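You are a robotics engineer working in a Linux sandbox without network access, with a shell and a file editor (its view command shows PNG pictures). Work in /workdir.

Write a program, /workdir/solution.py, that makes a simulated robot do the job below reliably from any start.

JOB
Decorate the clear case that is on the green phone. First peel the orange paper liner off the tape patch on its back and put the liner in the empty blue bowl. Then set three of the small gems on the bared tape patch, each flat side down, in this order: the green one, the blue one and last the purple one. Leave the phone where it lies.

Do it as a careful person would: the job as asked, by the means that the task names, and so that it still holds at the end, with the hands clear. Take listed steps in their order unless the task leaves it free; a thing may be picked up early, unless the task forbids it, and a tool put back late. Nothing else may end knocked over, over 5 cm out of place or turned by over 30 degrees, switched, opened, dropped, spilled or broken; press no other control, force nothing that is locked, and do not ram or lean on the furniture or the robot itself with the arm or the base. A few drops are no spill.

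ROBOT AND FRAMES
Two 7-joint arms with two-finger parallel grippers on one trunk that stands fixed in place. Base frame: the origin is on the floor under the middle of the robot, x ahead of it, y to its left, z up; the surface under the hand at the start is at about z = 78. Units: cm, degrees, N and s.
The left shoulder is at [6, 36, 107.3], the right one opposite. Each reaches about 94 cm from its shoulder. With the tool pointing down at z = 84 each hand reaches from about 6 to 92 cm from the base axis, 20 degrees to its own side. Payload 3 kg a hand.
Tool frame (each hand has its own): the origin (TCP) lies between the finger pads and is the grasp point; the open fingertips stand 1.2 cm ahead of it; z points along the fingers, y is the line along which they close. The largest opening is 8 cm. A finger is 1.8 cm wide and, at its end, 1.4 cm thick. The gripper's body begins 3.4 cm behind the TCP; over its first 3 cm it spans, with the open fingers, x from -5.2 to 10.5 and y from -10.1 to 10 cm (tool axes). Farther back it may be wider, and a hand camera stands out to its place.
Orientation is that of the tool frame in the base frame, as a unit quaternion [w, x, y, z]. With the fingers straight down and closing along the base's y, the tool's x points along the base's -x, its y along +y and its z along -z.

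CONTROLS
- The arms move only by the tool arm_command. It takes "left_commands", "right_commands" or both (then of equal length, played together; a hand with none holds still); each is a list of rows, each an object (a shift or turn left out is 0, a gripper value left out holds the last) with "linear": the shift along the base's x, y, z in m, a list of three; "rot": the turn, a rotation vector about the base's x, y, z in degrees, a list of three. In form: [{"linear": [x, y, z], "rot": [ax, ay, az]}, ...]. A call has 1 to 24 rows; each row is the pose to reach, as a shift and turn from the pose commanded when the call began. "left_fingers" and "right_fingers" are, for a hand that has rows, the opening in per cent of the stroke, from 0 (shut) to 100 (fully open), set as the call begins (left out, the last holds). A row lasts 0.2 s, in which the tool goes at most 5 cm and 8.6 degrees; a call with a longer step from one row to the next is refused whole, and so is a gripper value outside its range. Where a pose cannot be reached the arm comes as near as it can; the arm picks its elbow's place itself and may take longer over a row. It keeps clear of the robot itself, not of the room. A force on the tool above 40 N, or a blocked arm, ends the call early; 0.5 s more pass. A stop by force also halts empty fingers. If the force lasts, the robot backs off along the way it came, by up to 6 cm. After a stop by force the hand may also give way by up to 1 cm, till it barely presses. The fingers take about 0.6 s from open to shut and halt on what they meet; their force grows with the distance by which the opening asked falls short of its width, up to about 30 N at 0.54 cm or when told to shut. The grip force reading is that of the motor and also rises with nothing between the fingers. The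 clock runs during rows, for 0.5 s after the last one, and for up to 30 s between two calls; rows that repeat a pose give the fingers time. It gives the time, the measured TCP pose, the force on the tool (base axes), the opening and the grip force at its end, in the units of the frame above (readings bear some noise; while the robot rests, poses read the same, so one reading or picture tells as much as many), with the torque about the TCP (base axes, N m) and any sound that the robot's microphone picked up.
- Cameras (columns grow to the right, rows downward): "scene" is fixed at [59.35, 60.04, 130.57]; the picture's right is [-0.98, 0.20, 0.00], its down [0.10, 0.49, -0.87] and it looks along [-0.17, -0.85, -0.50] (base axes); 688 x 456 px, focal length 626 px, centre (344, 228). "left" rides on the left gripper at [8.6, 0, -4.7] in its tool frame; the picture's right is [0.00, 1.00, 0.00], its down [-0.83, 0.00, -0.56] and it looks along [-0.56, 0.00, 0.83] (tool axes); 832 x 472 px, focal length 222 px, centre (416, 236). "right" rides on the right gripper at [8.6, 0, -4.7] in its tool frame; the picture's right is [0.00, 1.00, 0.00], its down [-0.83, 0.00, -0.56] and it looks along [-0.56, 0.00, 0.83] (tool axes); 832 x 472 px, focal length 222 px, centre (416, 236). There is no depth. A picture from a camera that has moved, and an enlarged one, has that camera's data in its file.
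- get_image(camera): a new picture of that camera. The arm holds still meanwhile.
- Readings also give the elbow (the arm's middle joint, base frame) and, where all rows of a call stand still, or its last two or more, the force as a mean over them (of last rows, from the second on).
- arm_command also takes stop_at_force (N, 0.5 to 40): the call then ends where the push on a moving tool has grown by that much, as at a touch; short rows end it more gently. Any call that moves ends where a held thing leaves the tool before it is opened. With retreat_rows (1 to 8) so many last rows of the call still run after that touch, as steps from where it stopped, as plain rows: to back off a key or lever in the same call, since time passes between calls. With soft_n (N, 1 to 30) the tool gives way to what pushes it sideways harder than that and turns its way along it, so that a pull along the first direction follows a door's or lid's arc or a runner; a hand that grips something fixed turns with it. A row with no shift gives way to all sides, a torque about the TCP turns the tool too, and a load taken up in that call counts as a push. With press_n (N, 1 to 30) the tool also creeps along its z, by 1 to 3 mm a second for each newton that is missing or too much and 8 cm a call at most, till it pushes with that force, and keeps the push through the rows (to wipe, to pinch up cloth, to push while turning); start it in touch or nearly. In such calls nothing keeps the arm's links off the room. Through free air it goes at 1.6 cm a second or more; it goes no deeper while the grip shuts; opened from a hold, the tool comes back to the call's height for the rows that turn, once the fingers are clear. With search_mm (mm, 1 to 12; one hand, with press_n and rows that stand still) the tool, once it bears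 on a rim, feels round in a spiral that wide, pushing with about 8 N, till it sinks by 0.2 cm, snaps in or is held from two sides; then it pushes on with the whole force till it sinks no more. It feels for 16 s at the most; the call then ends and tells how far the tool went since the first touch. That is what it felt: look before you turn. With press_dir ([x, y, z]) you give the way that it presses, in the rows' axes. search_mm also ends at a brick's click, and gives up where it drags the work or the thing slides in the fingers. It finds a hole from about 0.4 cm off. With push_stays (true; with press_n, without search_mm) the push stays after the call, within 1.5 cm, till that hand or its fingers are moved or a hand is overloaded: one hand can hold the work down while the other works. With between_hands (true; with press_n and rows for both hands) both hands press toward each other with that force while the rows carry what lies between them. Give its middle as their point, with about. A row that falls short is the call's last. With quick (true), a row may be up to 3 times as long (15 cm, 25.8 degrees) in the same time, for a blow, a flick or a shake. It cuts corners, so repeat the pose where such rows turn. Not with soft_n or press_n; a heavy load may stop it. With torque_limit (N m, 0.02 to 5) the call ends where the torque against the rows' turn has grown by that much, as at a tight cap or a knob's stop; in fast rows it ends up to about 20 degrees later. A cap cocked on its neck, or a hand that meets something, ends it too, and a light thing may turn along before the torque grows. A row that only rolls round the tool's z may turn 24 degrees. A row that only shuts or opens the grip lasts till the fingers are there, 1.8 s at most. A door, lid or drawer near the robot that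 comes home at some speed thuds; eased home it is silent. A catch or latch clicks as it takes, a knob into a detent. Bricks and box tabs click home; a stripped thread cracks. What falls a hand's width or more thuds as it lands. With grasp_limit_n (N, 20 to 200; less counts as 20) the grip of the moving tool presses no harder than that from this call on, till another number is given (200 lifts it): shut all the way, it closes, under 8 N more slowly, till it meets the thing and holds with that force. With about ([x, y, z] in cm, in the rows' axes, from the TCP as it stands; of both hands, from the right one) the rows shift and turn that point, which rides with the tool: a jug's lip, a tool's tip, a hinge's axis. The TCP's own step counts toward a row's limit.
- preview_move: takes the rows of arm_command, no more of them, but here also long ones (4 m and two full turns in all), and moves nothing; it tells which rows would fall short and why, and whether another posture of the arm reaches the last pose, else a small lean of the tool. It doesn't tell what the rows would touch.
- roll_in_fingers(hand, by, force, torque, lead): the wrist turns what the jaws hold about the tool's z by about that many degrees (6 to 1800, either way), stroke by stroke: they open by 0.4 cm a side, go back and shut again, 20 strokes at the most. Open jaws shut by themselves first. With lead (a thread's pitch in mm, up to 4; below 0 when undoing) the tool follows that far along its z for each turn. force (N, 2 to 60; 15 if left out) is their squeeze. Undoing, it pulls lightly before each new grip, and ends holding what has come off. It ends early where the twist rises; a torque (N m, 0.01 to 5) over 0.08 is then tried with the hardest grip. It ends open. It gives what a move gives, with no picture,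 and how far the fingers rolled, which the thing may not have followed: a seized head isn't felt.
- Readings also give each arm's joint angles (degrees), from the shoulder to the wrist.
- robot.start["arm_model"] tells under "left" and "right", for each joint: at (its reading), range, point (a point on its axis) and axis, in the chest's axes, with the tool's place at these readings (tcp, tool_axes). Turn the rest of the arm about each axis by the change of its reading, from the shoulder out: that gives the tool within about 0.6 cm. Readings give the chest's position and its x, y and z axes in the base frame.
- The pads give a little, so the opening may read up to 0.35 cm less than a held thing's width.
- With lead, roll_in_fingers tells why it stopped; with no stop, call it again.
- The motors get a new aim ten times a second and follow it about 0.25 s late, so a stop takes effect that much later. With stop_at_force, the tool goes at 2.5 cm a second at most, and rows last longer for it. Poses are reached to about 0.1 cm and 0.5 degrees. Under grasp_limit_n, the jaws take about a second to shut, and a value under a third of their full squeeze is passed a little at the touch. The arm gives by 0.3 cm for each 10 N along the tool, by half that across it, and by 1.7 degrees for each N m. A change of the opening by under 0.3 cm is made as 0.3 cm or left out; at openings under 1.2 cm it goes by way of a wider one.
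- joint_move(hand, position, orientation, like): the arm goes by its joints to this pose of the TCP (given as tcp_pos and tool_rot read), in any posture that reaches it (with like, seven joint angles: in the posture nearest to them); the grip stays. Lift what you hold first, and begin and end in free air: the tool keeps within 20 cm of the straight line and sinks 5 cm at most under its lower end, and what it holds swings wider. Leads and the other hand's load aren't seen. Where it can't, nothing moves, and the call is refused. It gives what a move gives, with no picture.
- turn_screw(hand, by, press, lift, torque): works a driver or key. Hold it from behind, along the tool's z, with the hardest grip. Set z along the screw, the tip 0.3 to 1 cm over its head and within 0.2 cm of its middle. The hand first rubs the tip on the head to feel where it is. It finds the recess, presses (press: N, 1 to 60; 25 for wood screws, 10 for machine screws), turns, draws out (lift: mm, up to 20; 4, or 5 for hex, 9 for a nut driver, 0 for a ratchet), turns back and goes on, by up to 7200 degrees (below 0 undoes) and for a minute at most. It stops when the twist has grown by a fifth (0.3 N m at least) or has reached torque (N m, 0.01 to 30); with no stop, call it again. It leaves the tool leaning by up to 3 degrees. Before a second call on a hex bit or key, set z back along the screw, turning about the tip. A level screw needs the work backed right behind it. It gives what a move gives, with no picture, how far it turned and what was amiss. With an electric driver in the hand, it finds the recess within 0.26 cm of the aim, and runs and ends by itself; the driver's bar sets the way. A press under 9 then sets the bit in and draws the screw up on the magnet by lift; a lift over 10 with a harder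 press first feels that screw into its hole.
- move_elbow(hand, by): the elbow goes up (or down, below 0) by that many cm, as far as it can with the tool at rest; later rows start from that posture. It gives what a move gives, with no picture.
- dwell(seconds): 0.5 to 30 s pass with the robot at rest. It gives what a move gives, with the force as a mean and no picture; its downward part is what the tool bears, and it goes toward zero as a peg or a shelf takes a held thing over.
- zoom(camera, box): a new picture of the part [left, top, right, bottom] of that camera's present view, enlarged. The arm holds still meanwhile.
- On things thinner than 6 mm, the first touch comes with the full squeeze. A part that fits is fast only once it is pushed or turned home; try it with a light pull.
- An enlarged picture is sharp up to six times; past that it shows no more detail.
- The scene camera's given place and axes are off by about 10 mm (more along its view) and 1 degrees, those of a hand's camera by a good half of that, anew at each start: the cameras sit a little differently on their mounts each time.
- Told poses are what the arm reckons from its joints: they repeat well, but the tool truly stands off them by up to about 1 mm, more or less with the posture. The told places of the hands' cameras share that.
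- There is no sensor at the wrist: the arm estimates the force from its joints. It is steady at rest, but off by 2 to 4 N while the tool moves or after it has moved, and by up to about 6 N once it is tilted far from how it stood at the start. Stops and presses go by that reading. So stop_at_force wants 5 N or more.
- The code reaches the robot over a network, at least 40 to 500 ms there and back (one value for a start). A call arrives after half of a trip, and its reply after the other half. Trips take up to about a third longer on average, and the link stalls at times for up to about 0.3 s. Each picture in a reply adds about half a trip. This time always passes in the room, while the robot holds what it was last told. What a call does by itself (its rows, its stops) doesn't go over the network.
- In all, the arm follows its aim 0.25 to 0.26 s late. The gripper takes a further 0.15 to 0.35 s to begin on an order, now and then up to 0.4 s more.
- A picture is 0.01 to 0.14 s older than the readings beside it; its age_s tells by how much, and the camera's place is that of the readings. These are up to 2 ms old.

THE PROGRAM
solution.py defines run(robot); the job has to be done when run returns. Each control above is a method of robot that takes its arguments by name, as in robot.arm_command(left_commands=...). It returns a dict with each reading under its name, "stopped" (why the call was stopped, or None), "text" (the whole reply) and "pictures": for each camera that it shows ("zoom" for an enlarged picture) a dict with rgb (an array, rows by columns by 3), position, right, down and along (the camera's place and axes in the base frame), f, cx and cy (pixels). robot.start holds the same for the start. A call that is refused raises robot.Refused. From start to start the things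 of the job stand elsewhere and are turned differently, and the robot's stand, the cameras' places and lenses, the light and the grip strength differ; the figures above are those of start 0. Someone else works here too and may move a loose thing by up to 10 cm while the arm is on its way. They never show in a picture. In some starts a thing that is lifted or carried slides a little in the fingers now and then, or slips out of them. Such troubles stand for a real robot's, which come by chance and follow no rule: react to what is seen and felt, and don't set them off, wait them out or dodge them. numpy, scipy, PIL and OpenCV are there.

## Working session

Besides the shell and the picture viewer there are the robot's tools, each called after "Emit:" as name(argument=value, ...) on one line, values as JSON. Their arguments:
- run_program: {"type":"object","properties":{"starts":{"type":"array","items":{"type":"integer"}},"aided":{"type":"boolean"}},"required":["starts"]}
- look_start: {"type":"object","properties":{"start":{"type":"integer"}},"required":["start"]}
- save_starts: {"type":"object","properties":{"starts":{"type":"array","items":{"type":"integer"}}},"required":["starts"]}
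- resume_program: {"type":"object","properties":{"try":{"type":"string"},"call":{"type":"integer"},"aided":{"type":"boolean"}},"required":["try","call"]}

Start 0 reads:
clock: 0.0
left_tcp_pos: [59.89, 14.35, 104.8]
left_tool_rot: [0.0, 0.0, 1.0, 0.0]
left_wrist_force: [0.0, 0.0, 0.0]
left_ft_torque: [0.0, 0.0, 0.0]
left_finger_gap: 8.02
left_grasp_force: 0.0
left_joint angles: [17.2, 6.8, 4.9, 113.5, -0.7, 59.8, 22.3]
left_elbow: [17.21, 31.79, 137.7]
right_tcp_pos: [50.48, -25.15, 101.14]
right_tool_rot: [0.0, 0.0, 1.0, 0.0]
right_wrist_force: [0.0, 0.0, 0.0]
right_ft_torque: [0.0, 0.0, 0.0]
right_finger_gap: 8.02
right_grasp_force: 0.0
right_joint angles: [8.0, -11.0, 5.6, 140.4, 1.4, 50.5, 12.7]
right_elbow: [7.91, -34.9, 139.91]
chest position: [0.01, 0.0, 107.29]
chest axes: [[1.0, 0.0, 0.0], [0.0, 1.0, 0.0], [0.0, 0.0, 1.0]]
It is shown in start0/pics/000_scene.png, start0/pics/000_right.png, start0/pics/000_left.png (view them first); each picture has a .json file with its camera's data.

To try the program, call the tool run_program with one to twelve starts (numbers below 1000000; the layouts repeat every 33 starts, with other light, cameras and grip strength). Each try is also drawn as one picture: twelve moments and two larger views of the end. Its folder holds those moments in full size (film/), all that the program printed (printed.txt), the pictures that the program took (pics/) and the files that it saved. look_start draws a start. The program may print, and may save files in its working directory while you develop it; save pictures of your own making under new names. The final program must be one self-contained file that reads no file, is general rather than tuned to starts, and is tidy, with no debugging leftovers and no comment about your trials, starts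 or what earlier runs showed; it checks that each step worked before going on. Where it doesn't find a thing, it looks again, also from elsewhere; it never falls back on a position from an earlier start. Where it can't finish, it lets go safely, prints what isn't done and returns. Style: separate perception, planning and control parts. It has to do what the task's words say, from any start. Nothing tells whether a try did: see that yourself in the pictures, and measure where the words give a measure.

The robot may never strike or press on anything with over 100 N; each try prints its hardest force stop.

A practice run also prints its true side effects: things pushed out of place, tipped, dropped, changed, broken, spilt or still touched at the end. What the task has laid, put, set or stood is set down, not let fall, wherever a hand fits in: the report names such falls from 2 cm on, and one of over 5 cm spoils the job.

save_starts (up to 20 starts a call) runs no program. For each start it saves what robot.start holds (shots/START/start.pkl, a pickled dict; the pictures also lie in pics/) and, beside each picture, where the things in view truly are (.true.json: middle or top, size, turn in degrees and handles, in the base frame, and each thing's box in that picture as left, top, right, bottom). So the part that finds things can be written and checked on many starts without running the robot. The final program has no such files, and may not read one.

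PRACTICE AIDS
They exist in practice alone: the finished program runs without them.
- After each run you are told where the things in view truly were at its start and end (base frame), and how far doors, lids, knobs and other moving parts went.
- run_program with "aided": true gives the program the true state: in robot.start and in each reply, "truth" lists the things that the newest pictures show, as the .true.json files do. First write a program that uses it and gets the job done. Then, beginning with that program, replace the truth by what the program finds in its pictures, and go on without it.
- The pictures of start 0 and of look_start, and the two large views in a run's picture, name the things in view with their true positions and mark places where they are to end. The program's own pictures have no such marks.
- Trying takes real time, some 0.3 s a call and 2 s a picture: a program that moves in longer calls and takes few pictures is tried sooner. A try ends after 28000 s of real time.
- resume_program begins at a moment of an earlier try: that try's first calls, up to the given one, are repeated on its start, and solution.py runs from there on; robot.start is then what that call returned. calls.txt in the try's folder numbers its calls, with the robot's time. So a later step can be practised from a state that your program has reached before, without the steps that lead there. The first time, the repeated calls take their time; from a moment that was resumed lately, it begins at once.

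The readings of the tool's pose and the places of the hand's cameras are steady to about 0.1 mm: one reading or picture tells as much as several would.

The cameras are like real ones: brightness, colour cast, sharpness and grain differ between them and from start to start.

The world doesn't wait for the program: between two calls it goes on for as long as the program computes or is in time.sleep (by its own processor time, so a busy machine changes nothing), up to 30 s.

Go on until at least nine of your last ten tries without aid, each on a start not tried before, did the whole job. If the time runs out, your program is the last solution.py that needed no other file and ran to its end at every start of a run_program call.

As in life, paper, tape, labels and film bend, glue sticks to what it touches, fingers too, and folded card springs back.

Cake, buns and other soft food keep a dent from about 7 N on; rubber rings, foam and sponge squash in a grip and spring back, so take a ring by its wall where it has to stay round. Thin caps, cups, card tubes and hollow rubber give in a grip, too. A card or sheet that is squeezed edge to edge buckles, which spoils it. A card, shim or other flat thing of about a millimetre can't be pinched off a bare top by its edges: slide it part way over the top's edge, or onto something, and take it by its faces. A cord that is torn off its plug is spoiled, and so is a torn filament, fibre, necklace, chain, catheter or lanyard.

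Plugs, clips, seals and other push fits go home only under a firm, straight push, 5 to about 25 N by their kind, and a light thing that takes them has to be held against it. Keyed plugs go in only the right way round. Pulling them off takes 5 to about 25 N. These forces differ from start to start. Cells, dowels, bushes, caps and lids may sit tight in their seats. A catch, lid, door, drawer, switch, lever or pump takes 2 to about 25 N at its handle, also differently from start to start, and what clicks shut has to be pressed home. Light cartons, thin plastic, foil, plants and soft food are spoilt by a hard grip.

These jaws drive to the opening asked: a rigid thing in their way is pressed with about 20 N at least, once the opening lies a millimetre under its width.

```bash
cd /workdir && ls -laR . | head -50 && cat start0/pics/*.json && nproc && free -g && python3 -c "import cv2, numpy, scipy; print(cv2.__version__, numpy.__version__, scipy.__version__)"
```

```text
.:
total 16
drwxr-xr-x  4 agent agent 4096 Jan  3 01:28 .
drwxr-xr-x 22 root  root  4096 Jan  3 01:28 ..
drwxr-xr-x  2 agent agent 4096 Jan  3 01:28 pics
drwxr-xr-x  3 agent agent 4096 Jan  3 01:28 start0

./pics:
total 8
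drwxr-xr-x 2 agent agent 4096 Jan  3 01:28 .
drwxr-xr-x 4 agent agent 4096 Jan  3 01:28 ..

./start0:
total 12
drwxr-xr-x 3 agent agent 4096 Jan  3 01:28 .
drwxr-xr-x 4 agent agent 4096 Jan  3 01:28 ..
drwxr-xr-x 2 agent agent 4096 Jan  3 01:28 pics

./start0/pics:
total 1564
drwxr-xr-x 2 agent agent   4096 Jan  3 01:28 .
drwxr-xr-x 3 agent agent   4096 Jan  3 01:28 ..
-rw-r--r-- 1 agent agent    194 Jan  1  1970 000_left.json
-rw-r--r-- 1 agent agent 577074 Jan  1  1970 000_left.png
-rw-r--r-- 1 agent agent    194 Jan  1  1970 000_right.json
-rw-r--r-- 1 agent agent 534922 Jan  1  1970 000_right.png
-rw-r--r-- 1 agent agent    194 Jan  1  1970 000_scene.json
-rw-r--r-- 1 agent agent 463230 Jan  1  1970 000_scene.png
{"position": [51.35, 14.27, 109.57], "right": [-0.0013, 1.0, -0.0005], "down": [0.8273, 0.0014, 0.5618], "along": [0.5618, 0.0004, -0.8273], "f": 222.5, "cx": 416.0, "cy": 236.0, "age_s": 0.037}{"position": [41.86, -25.17, 105.91], "right": [-0.0012, 1.0, -0.0002], "down": [0.8271, 0.0011, 0.5621], "along": [0.5621, 0.0005, -0.8271], "f": 222.5, "cx": 416.0, "cy": 236.0, "age_s": 0.02}{"position": [59.35, 60.04, 130.57], "right": [-0.9807, 0.1953, 0.0], "down": [0.0978, 0.491, -0.8656], "along": [-0.1691, -0.849, -0.5007], "f": 626.4, "cx": 344.0, "cy": 228.0, "age_s": 0.066}2
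               total        used        free      shared  buff/cache   available
Mem:               3           0           3           0           0           3
Swap:              0           0           0
4.12.0 2.3.5 1.16.1
```

View /workdir/start0/pics/000_scene.png

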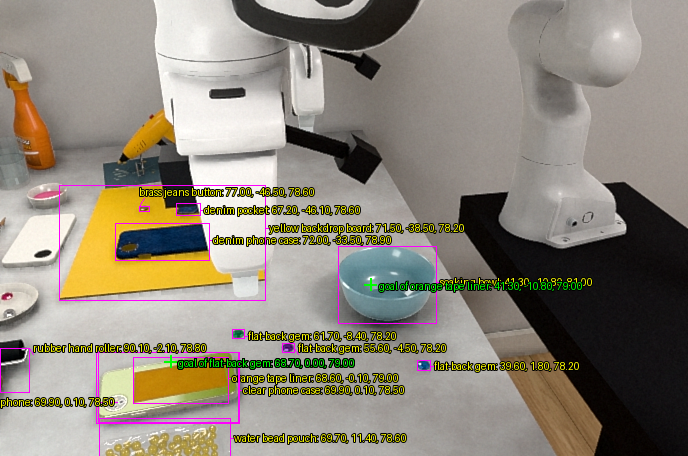

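View /workdir/start0/pics/000_right.png

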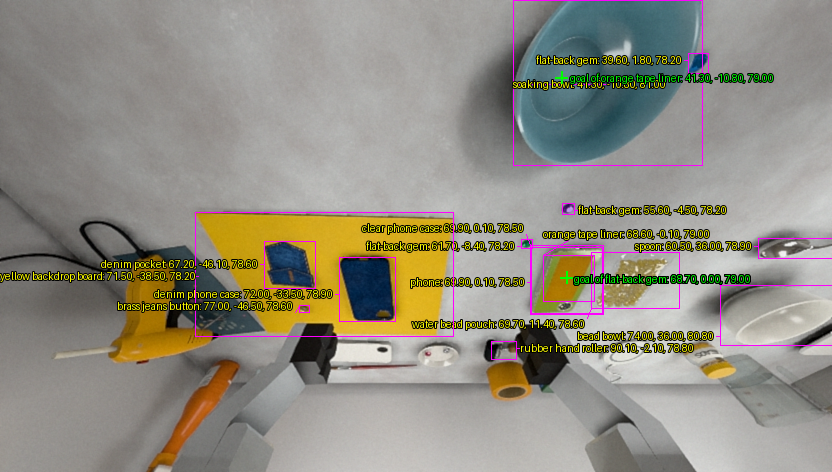

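View /workdir/start0/pics/000_left.png

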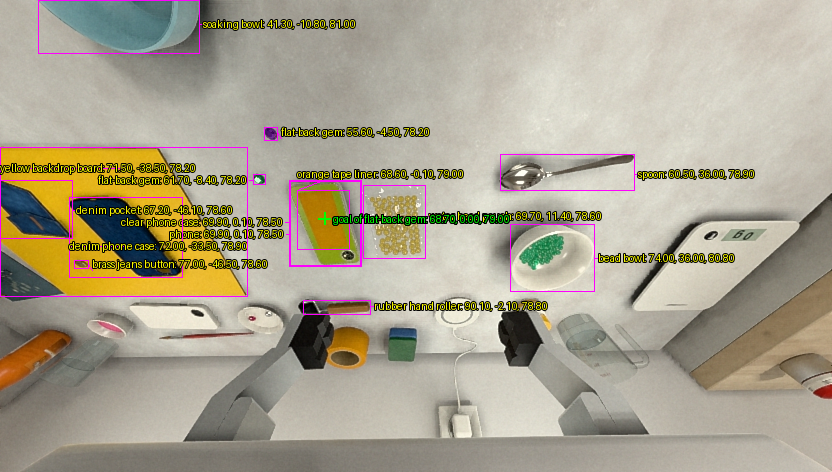

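Emit:
save_starts(starts=[0,1,2,3,4,5,6,7,8,9,10,11,12,13,14,15,16,17,18,19])

```text
shots/0: start.pkl, pics/000_scene.true.json, pics/000_right.true.json, pics/000_left.true.json
shots/1: start.pkl, pics/000_scene.true.json, pics/000_right.true.json, pics/000_left.true.json
shots/2: start.pkl, pics/000_scene.true.json, pics/000_right.true.json, pics/000_left.true.json
shots/3: start.pkl, pics/000_scene.true.json, pics/000_right.true.json, pics/000_left.true.json
shots/4: start.pkl, pics/000_scene.true.json, pics/000_right.true.json, pics/000_left.true.json
shots/5: start.pkl, pics/000_scene.true.json, pics/000_right.true.json, pics/000_left.true.json
shots/6: start.pkl, pics/000_scene.true.json, pics/000_right.true.json, pics/000_left.true.json
shots/7: start.pkl, pics/000_scene.true.json, pics/000_right.true.json, pics/000_left.true.json
shots/8: start.pkl, pics/000_scene.true.json, pics/000_right.true.json, pics/000_left.true.json
shots/9: start.pkl, pics/000_scene.true.json, pics/000_right.true.json, pics/000_left.true.json
shots/10: start.pkl, pics/000_scene.true.json, pics/000_right.true.json, pics/000_left.true.json
shots/11: start.pkl, pics/000_scene.true.json, pics/000_right.true.json, pics/000_left.true.json
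shots/12: start.pkl, pics/000_scene.true.json, pics/000_right.true.json, pics/000_left.true.json
shots/13: start.pkl, pics/000_scene.true.json, pics/000_right.true.json, pics/000_left.true.json
shots/14: start.pkl, pics/000_scene.true.json, pics/000_right.true.json, pics/000_left.true.json
shots/15: start.pkl, pics/000_scene.true.json, pics/000_right.true.json, pics/000_left.true.json
shots/16: start.pkl, pics/000_scene.true.json, pics/000_right.true.json, pics/000_left.true.json
shots/17: start.pkl, pics/000_scene.true.json, pics/000_right.true.json, pics/000_left.true.json
shots/18: start.pkl, pics/000_scene.true.json, pics/000_right.true.json, pics/000_left.true.json
shots/19: start.pkl, pics/000_scene.true.json, pics/000_right.true.json, pics/000_left.true.json
```

```bash
cd /workdir && ls -R shots/0 && python3 -c "
import pickle,json
s=pickle.load(open('shots/0/start.pkl','rb'))
for k,v in s.items():
    if k=='pictures':
        for c,p in v.items(): print(c,{a:(b.shape if hasattr(b,'shape') else b) for a,b in p.items()})
    else: print(k,':',v)
"; cat shots/0/pics/000_scene.true.json; echo; cat shots/0/pics/000_left.true.json
```

```text
shots/0:
pics
start.pkl

shots/0/pics:
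000_left.json
000_left.png
000_left.true.json
000_right.json
000_right.png
000_right.true.json
000_scene.json
000_scene.png
000_scene.true.json
stopped : None
text : clock: 0.0
left_tcp_pos: [59.89, 14.35, 104.8]
left_tool_rot: [0.0, 0.0, 1.0, 0.0]
left_wrist_force: [0.0, 0.0, 0.0]
left_ft_torque: [0.0, 0.0, 0.0]
left_finger_gap: 8.02
left_grasp_force: 0.0
left_joint angles: [17.2, 6.8, 4.9, 113.5, -0.7, 59.8, 22.3]
left_elbow: [17.21, 31.79, 137.7]
right_tcp_pos: [50.48, -25.15, 101.14]
right_tool_rot: [0.0, 0.0, 1.0, 0.0]
right_wrist_force: [0.0, 0.0, 0.0]
right_ft_torque: [0.0, 0.0, 0.0]
right_finger_gap: 8.02
right_grasp_force: 0.0
right_joint angles: [8.0, -11.0, 5.6, 140.4, 1.4, 50.5, 12.7]
right_elbow: [7.91, -34.9, 139.91]
chest position: [0.01, 0.0, 107.29]
chest axes: [[1.0, 0.0, 0.0], [0.0, 1.0, 0.0], [0.0, 0.0, 1.0]]
clock : 0.0
left_tcp_pos : [59.89, 14.35, 104.8]
left_tool_rot : [0.0, 0.0, 1.0, 0.0]
left_wrist_force : [0.0, 0.0, 0.0]
left_ft_torque : [0.0, 0.0, 0.0]
left_finger_gap : 8.02
left_grasp_force : 0.0
left_joint angles : [17.2, 6.8, 4.9, 113.5, -0.7, 59.8, 22.3]
left_elbow : [17.21, 31.79, 137.7]
right_tcp_pos : [50.48, -25.15, 101.14]
right_tool_rot : [0.0, 0.0, 1.0, 0.0]
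right_wrist_force : [0.0, 0.0, 0.0]
right_ft_torque : [0.0, 0.0, 0.0]
right_finger_gap : 8.02
right_grasp_force : 0.0
right_joint angles : [8.0, -11.0, 5.6, 140.4, 1.4, 50.5, 12.7]
right_elbow : [7.91, -34.9, 139.91]
chest position : [0.01, 0.0, 107.29]
chest axes : [[1.0, 0.0, 0.0], [0.0, 1.0, 0.0], [0.0, 0.0, 1.0]]
scene {'position': (3,), 'right': (3,), 'down': (3,), 'along': (3,), 'f': 626.4, 'cx': 344.0, 'cy': 228.0, 'age_s': 0.066, 'rgb': (456, 688, 3)}
right {'position': (3,), 'right': (3,), 'down': (3,), 'along': (3,), 'f': 222.5, 'cx': 416.0, 'cy': 236.0, 'age_s': 0.02, 'rgb': (472, 832, 3)}
left {'position': (3,), 'right': (3,), 'down': (3,), 'along': (3,), 'f': 222.5, 'cx': 416.0, 'cy': 236.0, 'age_s': 0.037, 'rgb': (472, 832, 3)}
arm_model : {'left': {'at': [17.16, 6.81, 4.88, 113.45, -0.66, 59.75, 22.34], 'range': [[-164.0, 164.0], [-99.0, 99.0], [-164.0, 164.0], [6.0, 174.0], [-164.0, 164.0], [-33.0, 179.0], [-209.0, 119.0]], 'point': [[6.0, 36.0, 0.0], [6.0, 36.0, 0.0], [9.58, 34.9, 31.38], [17.17, 31.82, 30.4], [51.73, 17.71, 18.2], [51.73, 17.71, 18.2], [59.88, 14.37, 7.5]], 'axis': [[0.0, 0.0, -1.0], [0.295, 0.9555, 0.0], [-0.1132, 0.035, -0.993], [0.3747, 0.9271, -0.0101], [-0.7991, 0.3285, 0.5035], [0.3801, 0.9249, -0.0001], [-0.0002, 0.0002, 1.0]], 'slides': [False, False, False, False, False, False, False], 'tcp': [59.88, 14.36, -2.5], 'tool_axes': [[-1.0, 0.0, -0.0002], [0.0, 1.0, -0.0002], [0.0002, -0.0002, -1.0]]}, 'right': {'at': [8.01, -10.99, 5.63, 140.43, 1.4, 50.5, 12.65], 'range': [[-164.0, 164.0], [-99.0, 99.0], [-164.0, 164.0], [6.0, 174.0], [-164.0, 164.0], [-33.0, 179.0], [-209.0, 119.0]], 'point': [[6.0, -36.0, 0.0], [6.0, -36.0, 0.0], [0.03, -36.84, 31.02], [7.9, -34.92, 32.59], [41.89, -27.08, 14.53], [41.89, -27.08, 14.53], [50.48,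 -25.15, 3.84]], 'axis': [[0.0, 0.0, 1.0], [-0.1393, 0.9903, 0.0], [-0.1888, -0.0266, 0.9817], [-0.2339, 0.9721, -0.0187], [0.7531, 0.169, -0.6359], [-0.2188, 0.9758, 0.0002], [0.0002, 0.0002, -1.0]], 'slides': [False, False, False, False, False, False, False], 'tcp': [50.48, -25.15, -6.16], 'tool_axes': [[-1.0, 0.0002, -0.0002], [0.0002, 1.0, 0.0002], [0.0002, 0.0002, -1.0]]}}
{"time_s": 0.0, "things": [{"name": "orange tape liner", "centre": [68.6, -0.1, 79.0], "corners": [[74.0, -2.2, 79.0], [73.6, 2.9, 79.0], [63.1, 2.1, 79.0], [63.5, -3.0, 79.0]], "top_z": 79.0, "own_corners": [[63.1, 2.1, 79.0], [63.5, -3.0, 79.0], [74.0, -2.2, 79.0], [73.6, 2.9, 79.0]], "lies_open": 1.0, "box": [133, 357, 228, 403]}, {"name": "soaking bowl", "centre": [41.3, -10.8, 81.0], "size": [13.2, 12.9, 5.9], "yaw": 66.0, "tilt": 0, "foot_top_z": [78.0, 83.9], "box": [338, 246, 436, 323]}, {"name": "flat-back gem", "centre": [61.7, -8.4, 78.2], "size": [1.6, 1.5, 0.5], "yaw": 21.0, "tilt": 0, "foot_top_z": [78.0, 78.5], "box": [232, 329, 244, 338]}, {"name": "taped case back", "top": [68.7, 0.0, 79.0], "size": [7.8, 12.4], "yaw": -86.0}, {"name": "flat-back gem", "centre": [39.6, 1.8, 78.2], "size": [1.6, 1.5, 0.5], "yaw": 6.0, "tilt": 0, "foot_top_z": [78.0, 78.5], "box": [417, 360, 430, 370]}, {"name": "flat-back gem", "centre": [55.6, -4.5, 78.2], "size": [1.6, 1.5, 0.5], "yaw": -76.0, "tilt": 0, "foot_top_z": [78.0, 78.5], "box": [282, 343, 294, 352]}, {"name": "water bead pouch", "centre": [69.7, 11.4, 78.6], "corners": [[76.5, 7.4, 78.6], [76.0, 16.2, 78.6], [62.7, 15.4, 78.6], [63.2, 6.7, 78.6]], "top_z": 79.2, "box": [99, 418, 230, 456]}, {"name": "clear phone case", "centre": [69.9, 0.1, 78.5], "size": [7.9, 15.6, 1.0], "yaw": -86.0, "tilt": 0, "foot_top_z": [78.0, 79.0], "box": [96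, 352, 239, 423]}, {"name": "phone", "centre": [69.9, 0.1, 78.5], "size": [7.5, 15.2, 0.9], "yaw": -86.0, "tilt": 0, "foot_top_z": [78.1, 79.0], "box": [98, 352, 238, 422]}, {"name": "denim phone case", "centre": [72.0, -33.5, 78.9], "size": [7.9, 15.6, 1.0], "yaw": -89.0, "tilt": 0, "foot_top_z": [78.4, 79.4], "box": [115, 223, 209, 260]}, {"name": "spoon", "centre": [60.5, 36.0, 78.9], "size": [18.9, 3.9, 1.8], "yaw": -82.0, "tilt": 0, "foot_top_z": [78.0, 79.8], "handles": [[60.1, 38.6, 78.8]]}, {"name": "yellow backdrop board", "centre": [71.5, -38.5, 78.2], "size": [36.0, 29.0, 0.4], "yaw": -91.0, "tilt": 0, "foot_top_z": [78.0, 78.4], "box": [59, 185, 265, 300]}, {"name": "denim pocket", "centre": [67.2, -46.1, 78.6], "corners": [[71.1, -43.2, 78.8], [63.0, -42.6, 78.5], [62.3, -48.6, 78.5], [70.3, -50.0, 78.8]], "top_z": 78.8, "own_corners": [[63.0, -42.6, 78.5], [62.3, -48.6, 78.5], [67.2, -49.8, 78.8], [68.1, -42.6, 78.7]], "lies_open": 0.77, "box": [176, 203, 200, 215]}, {"name": "bead bowl", "centre": [74.0, 36.0, 80.8], "size": [12.4, 12.1, 5.6], "yaw": -90.0, "tilt": 0, "foot_top_z": [78.0, 83.6]}, {"name": "brass jeans button", "centre": [77.0, -46.5, 78.6], "size": [1.7, 1.7, 0.5], "yaw": -90.0, "tilt": 0, "foot_top_z": [78.4, 78.9], "box": [139, 206, 149, 211]}, {"name": "rubber hand roller", "centre": [90.1, -2.1, 78.8], "size": [13.2, 6.6, 1.6], "yaw": -86.0, "tilt": 0, "foot_top_z": [78.0, 79.6], "box": [0, 348, 29, 392]}]}
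{"time_s": 0.0, "things": [{"name": "orange tape liner", "centre": [68.6, -0.1, 79.0], "corners": [[74.0, -2.2, 79.0], [73.6, 2.9, 79.0], [63.1, 2.1, 79.0], [63.5, -3.0, 79.0]], "top_z": 79.0, "own_corners": [[63.1, 2.1, 79.0], [63.5, -3.0, 79.0], [74.0, -2.2, 79.0], [73.6, 2.9, 79.0]], "lies_open": 1.0, "box": [297, 190, 349, 249]}, {"name": "soaking bowl", "centre": [41.3, -10.8, 81.0], "size": [13.2, 12.9, 5.9], "yaw": 66.0, "tilt": 0, "foot_top_z": [78.0, 83.9], "box": [38, 0, 199, 53]}, {"name": "flat-back gem", "centre": [61.7, -8.4, 78.2], "size": [1.6, 1.5, 0.5], "yaw": 21.0, "tilt": 0, "foot_top_z": [78.0, 78.5], "box": [253, 174, 265, 184]}, {"name": "taped case back", "top": [68.7, 0.0, 79.0], "size": [7.8, 12.4], "yaw": -86.0}, {"name": "flat-back gem", "centre": [39.6, 1.8, 78.2], "size": [1.6, 1.5, 0.5], "yaw": 6.0, "tilt": 0, "foot_top_z": [78.0, 78.5]}, {"name": "flat-back gem", "centre": [55.6, -4.5, 78.2], "size": [1.6, 1.5, 0.5], "yaw": -76.0, "tilt": 0, "foot_top_z": [78.0, 78.5], "box": [264, 127, 277, 140]}, {"name": "water bead pouch", "centre": [69.7, 11.4, 78.6], "corners": [[76.5, 7.4, 78.6], [76.0, 16.2, 78.6], [62.7, 15.4, 78.6], [63.2, 6.7, 78.6]], "top_z": 79.2, "box": [363, 185, 425, 258]}, {"name": "clear phone case", "centre": [69.9, 0.1, 78.5], "size": [7.9, 15.6, 1.0], "yaw": -86.0, "tilt": 0, "foot_top_z": [78.0, 79.0], "box": [289, 180, 361, 266]}, {"name": "phone", "centre": [69.9, 0.1, 78.5], "size": [7.5, 15.2, 0.9], "yaw": -86.0, "tilt": 0, "foot_top_z": [78.1, 79.0], "box": [290, 181, 360, 265]}, {"name": "denim phone case", "centre": [72.0, -33.5, 78.9], "size": [7.9, 15.6, 1.0], "yaw": -89.0, "tilt": 0, "foot_top_z": [78.4, 79.4], "box": [69, 197, 182, 277]}, {"name": "spoon", "centre": [60.5, 36.0, 78.9], "size": [18.9, 3.9, 1.8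], "yaw": -82.0, "tilt": 0, "foot_top_z": [78.0, 79.8], "handles": [[60.1, 38.6, 78.8]], "box": [500, 154, 634, 190]}, {"name": "yellow backdrop board", "centre": [71.5, -38.5, 78.2], "size": [36.0, 29.0, 0.4], "yaw": -91.0, "tilt": 0, "foot_top_z": [78.0, 78.4], "box": [0, 147, 247, 296]}, {"name": "denim pocket", "centre": [67.2, -46.1, 78.6], "corners": [[71.1, -43.2, 78.8], [63.0, -42.6, 78.5], [62.3, -48.6, 78.5], [70.3, -50.0, 78.8]], "top_z": 78.8, "own_corners": [[63.0, -42.6, 78.5], [62.3, -48.6, 78.5], [67.2, -49.8, 78.8], [68.1, -42.6, 78.7]], "lies_open": 0.77, "box": [0, 180, 72, 238]}, {"name": "bead bowl", "centre": [74.0, 36.0, 80.8], "size": [12.4, 12.1, 5.6], "yaw": -90.0, "tilt": 0, "foot_top_z": [78.0, 83.6], "box": [510, 224, 594, 291]}, {"name": "brass jeans button", "centre": [77.0, -46.5, 78.6], "size": [1.7, 1.7, 0.5], "yaw": -90.0, "tilt": 0, "foot_top_z": [78.4, 78.9], "box": [74, 260, 88, 268]}, {"name": "rubber hand roller", "centre": [90.1, -2.1, 78.8], "size": [13.2, 6.6, 1.6], "yaw": -86.0, "tilt": 0, "foot_top_z": [78.0, 79.6], "box": [303, 300, 370, 314]}]}
```

Emit:
save_starts(starts=[20,21,22,23,24,25,26,27,28,29,30,31,32])

```text
shots/20: start.pkl, pics/000_scene.true.json, pics/000_right.true.json, pics/000_left.true.json
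shots/21: start.pkl, pics/000_scene.true.json, pics/000_right.true.json, pics/000_left.true.json
shots/22: start.pkl, pics/000_scene.true.json, pics/000_right.true.json, pics/000_left.true.json
shots/23: start.pkl, pics/000_scene.true.json, pics/000_right.true.json, pics/000_left.true.json
shots/24: start.pkl, pics/000_scene.true.json, pics/000_right.true.json, pics/000_left.true.json
shots/25: start.pkl, pics/000_scene.true.json, pics/000_right.true.json, pics/000_left.true.json
shots/26: start.pkl, pics/000_scene.true.json, pics/000_right.true.json, pics/000_left.true.json
shots/27: start.pkl, pics/000_scene.true.json, pics/000_right.true.json, pics/000_left.true.json
shots/28: start.pkl, pics/000_scene.true.json, pics/000_right.true.json, pics/000_left.true.json
shots/29: start.pkl, pics/000_scene.true.json, pics/000_right.true.json, pics/000_left.true.json
shots/30: start.pkl, pics/000_scene.true.json, pics/000_right.true.json, pics/000_left.true.json
shots/31: start.pkl, pics/000_scene.true.json, pics/000_right.true.json, pics/000_left.true.json
shots/32: start.pkl, pics/000_scene.true.json, pics/000_right.true.json, pics/000_left.true.json
```

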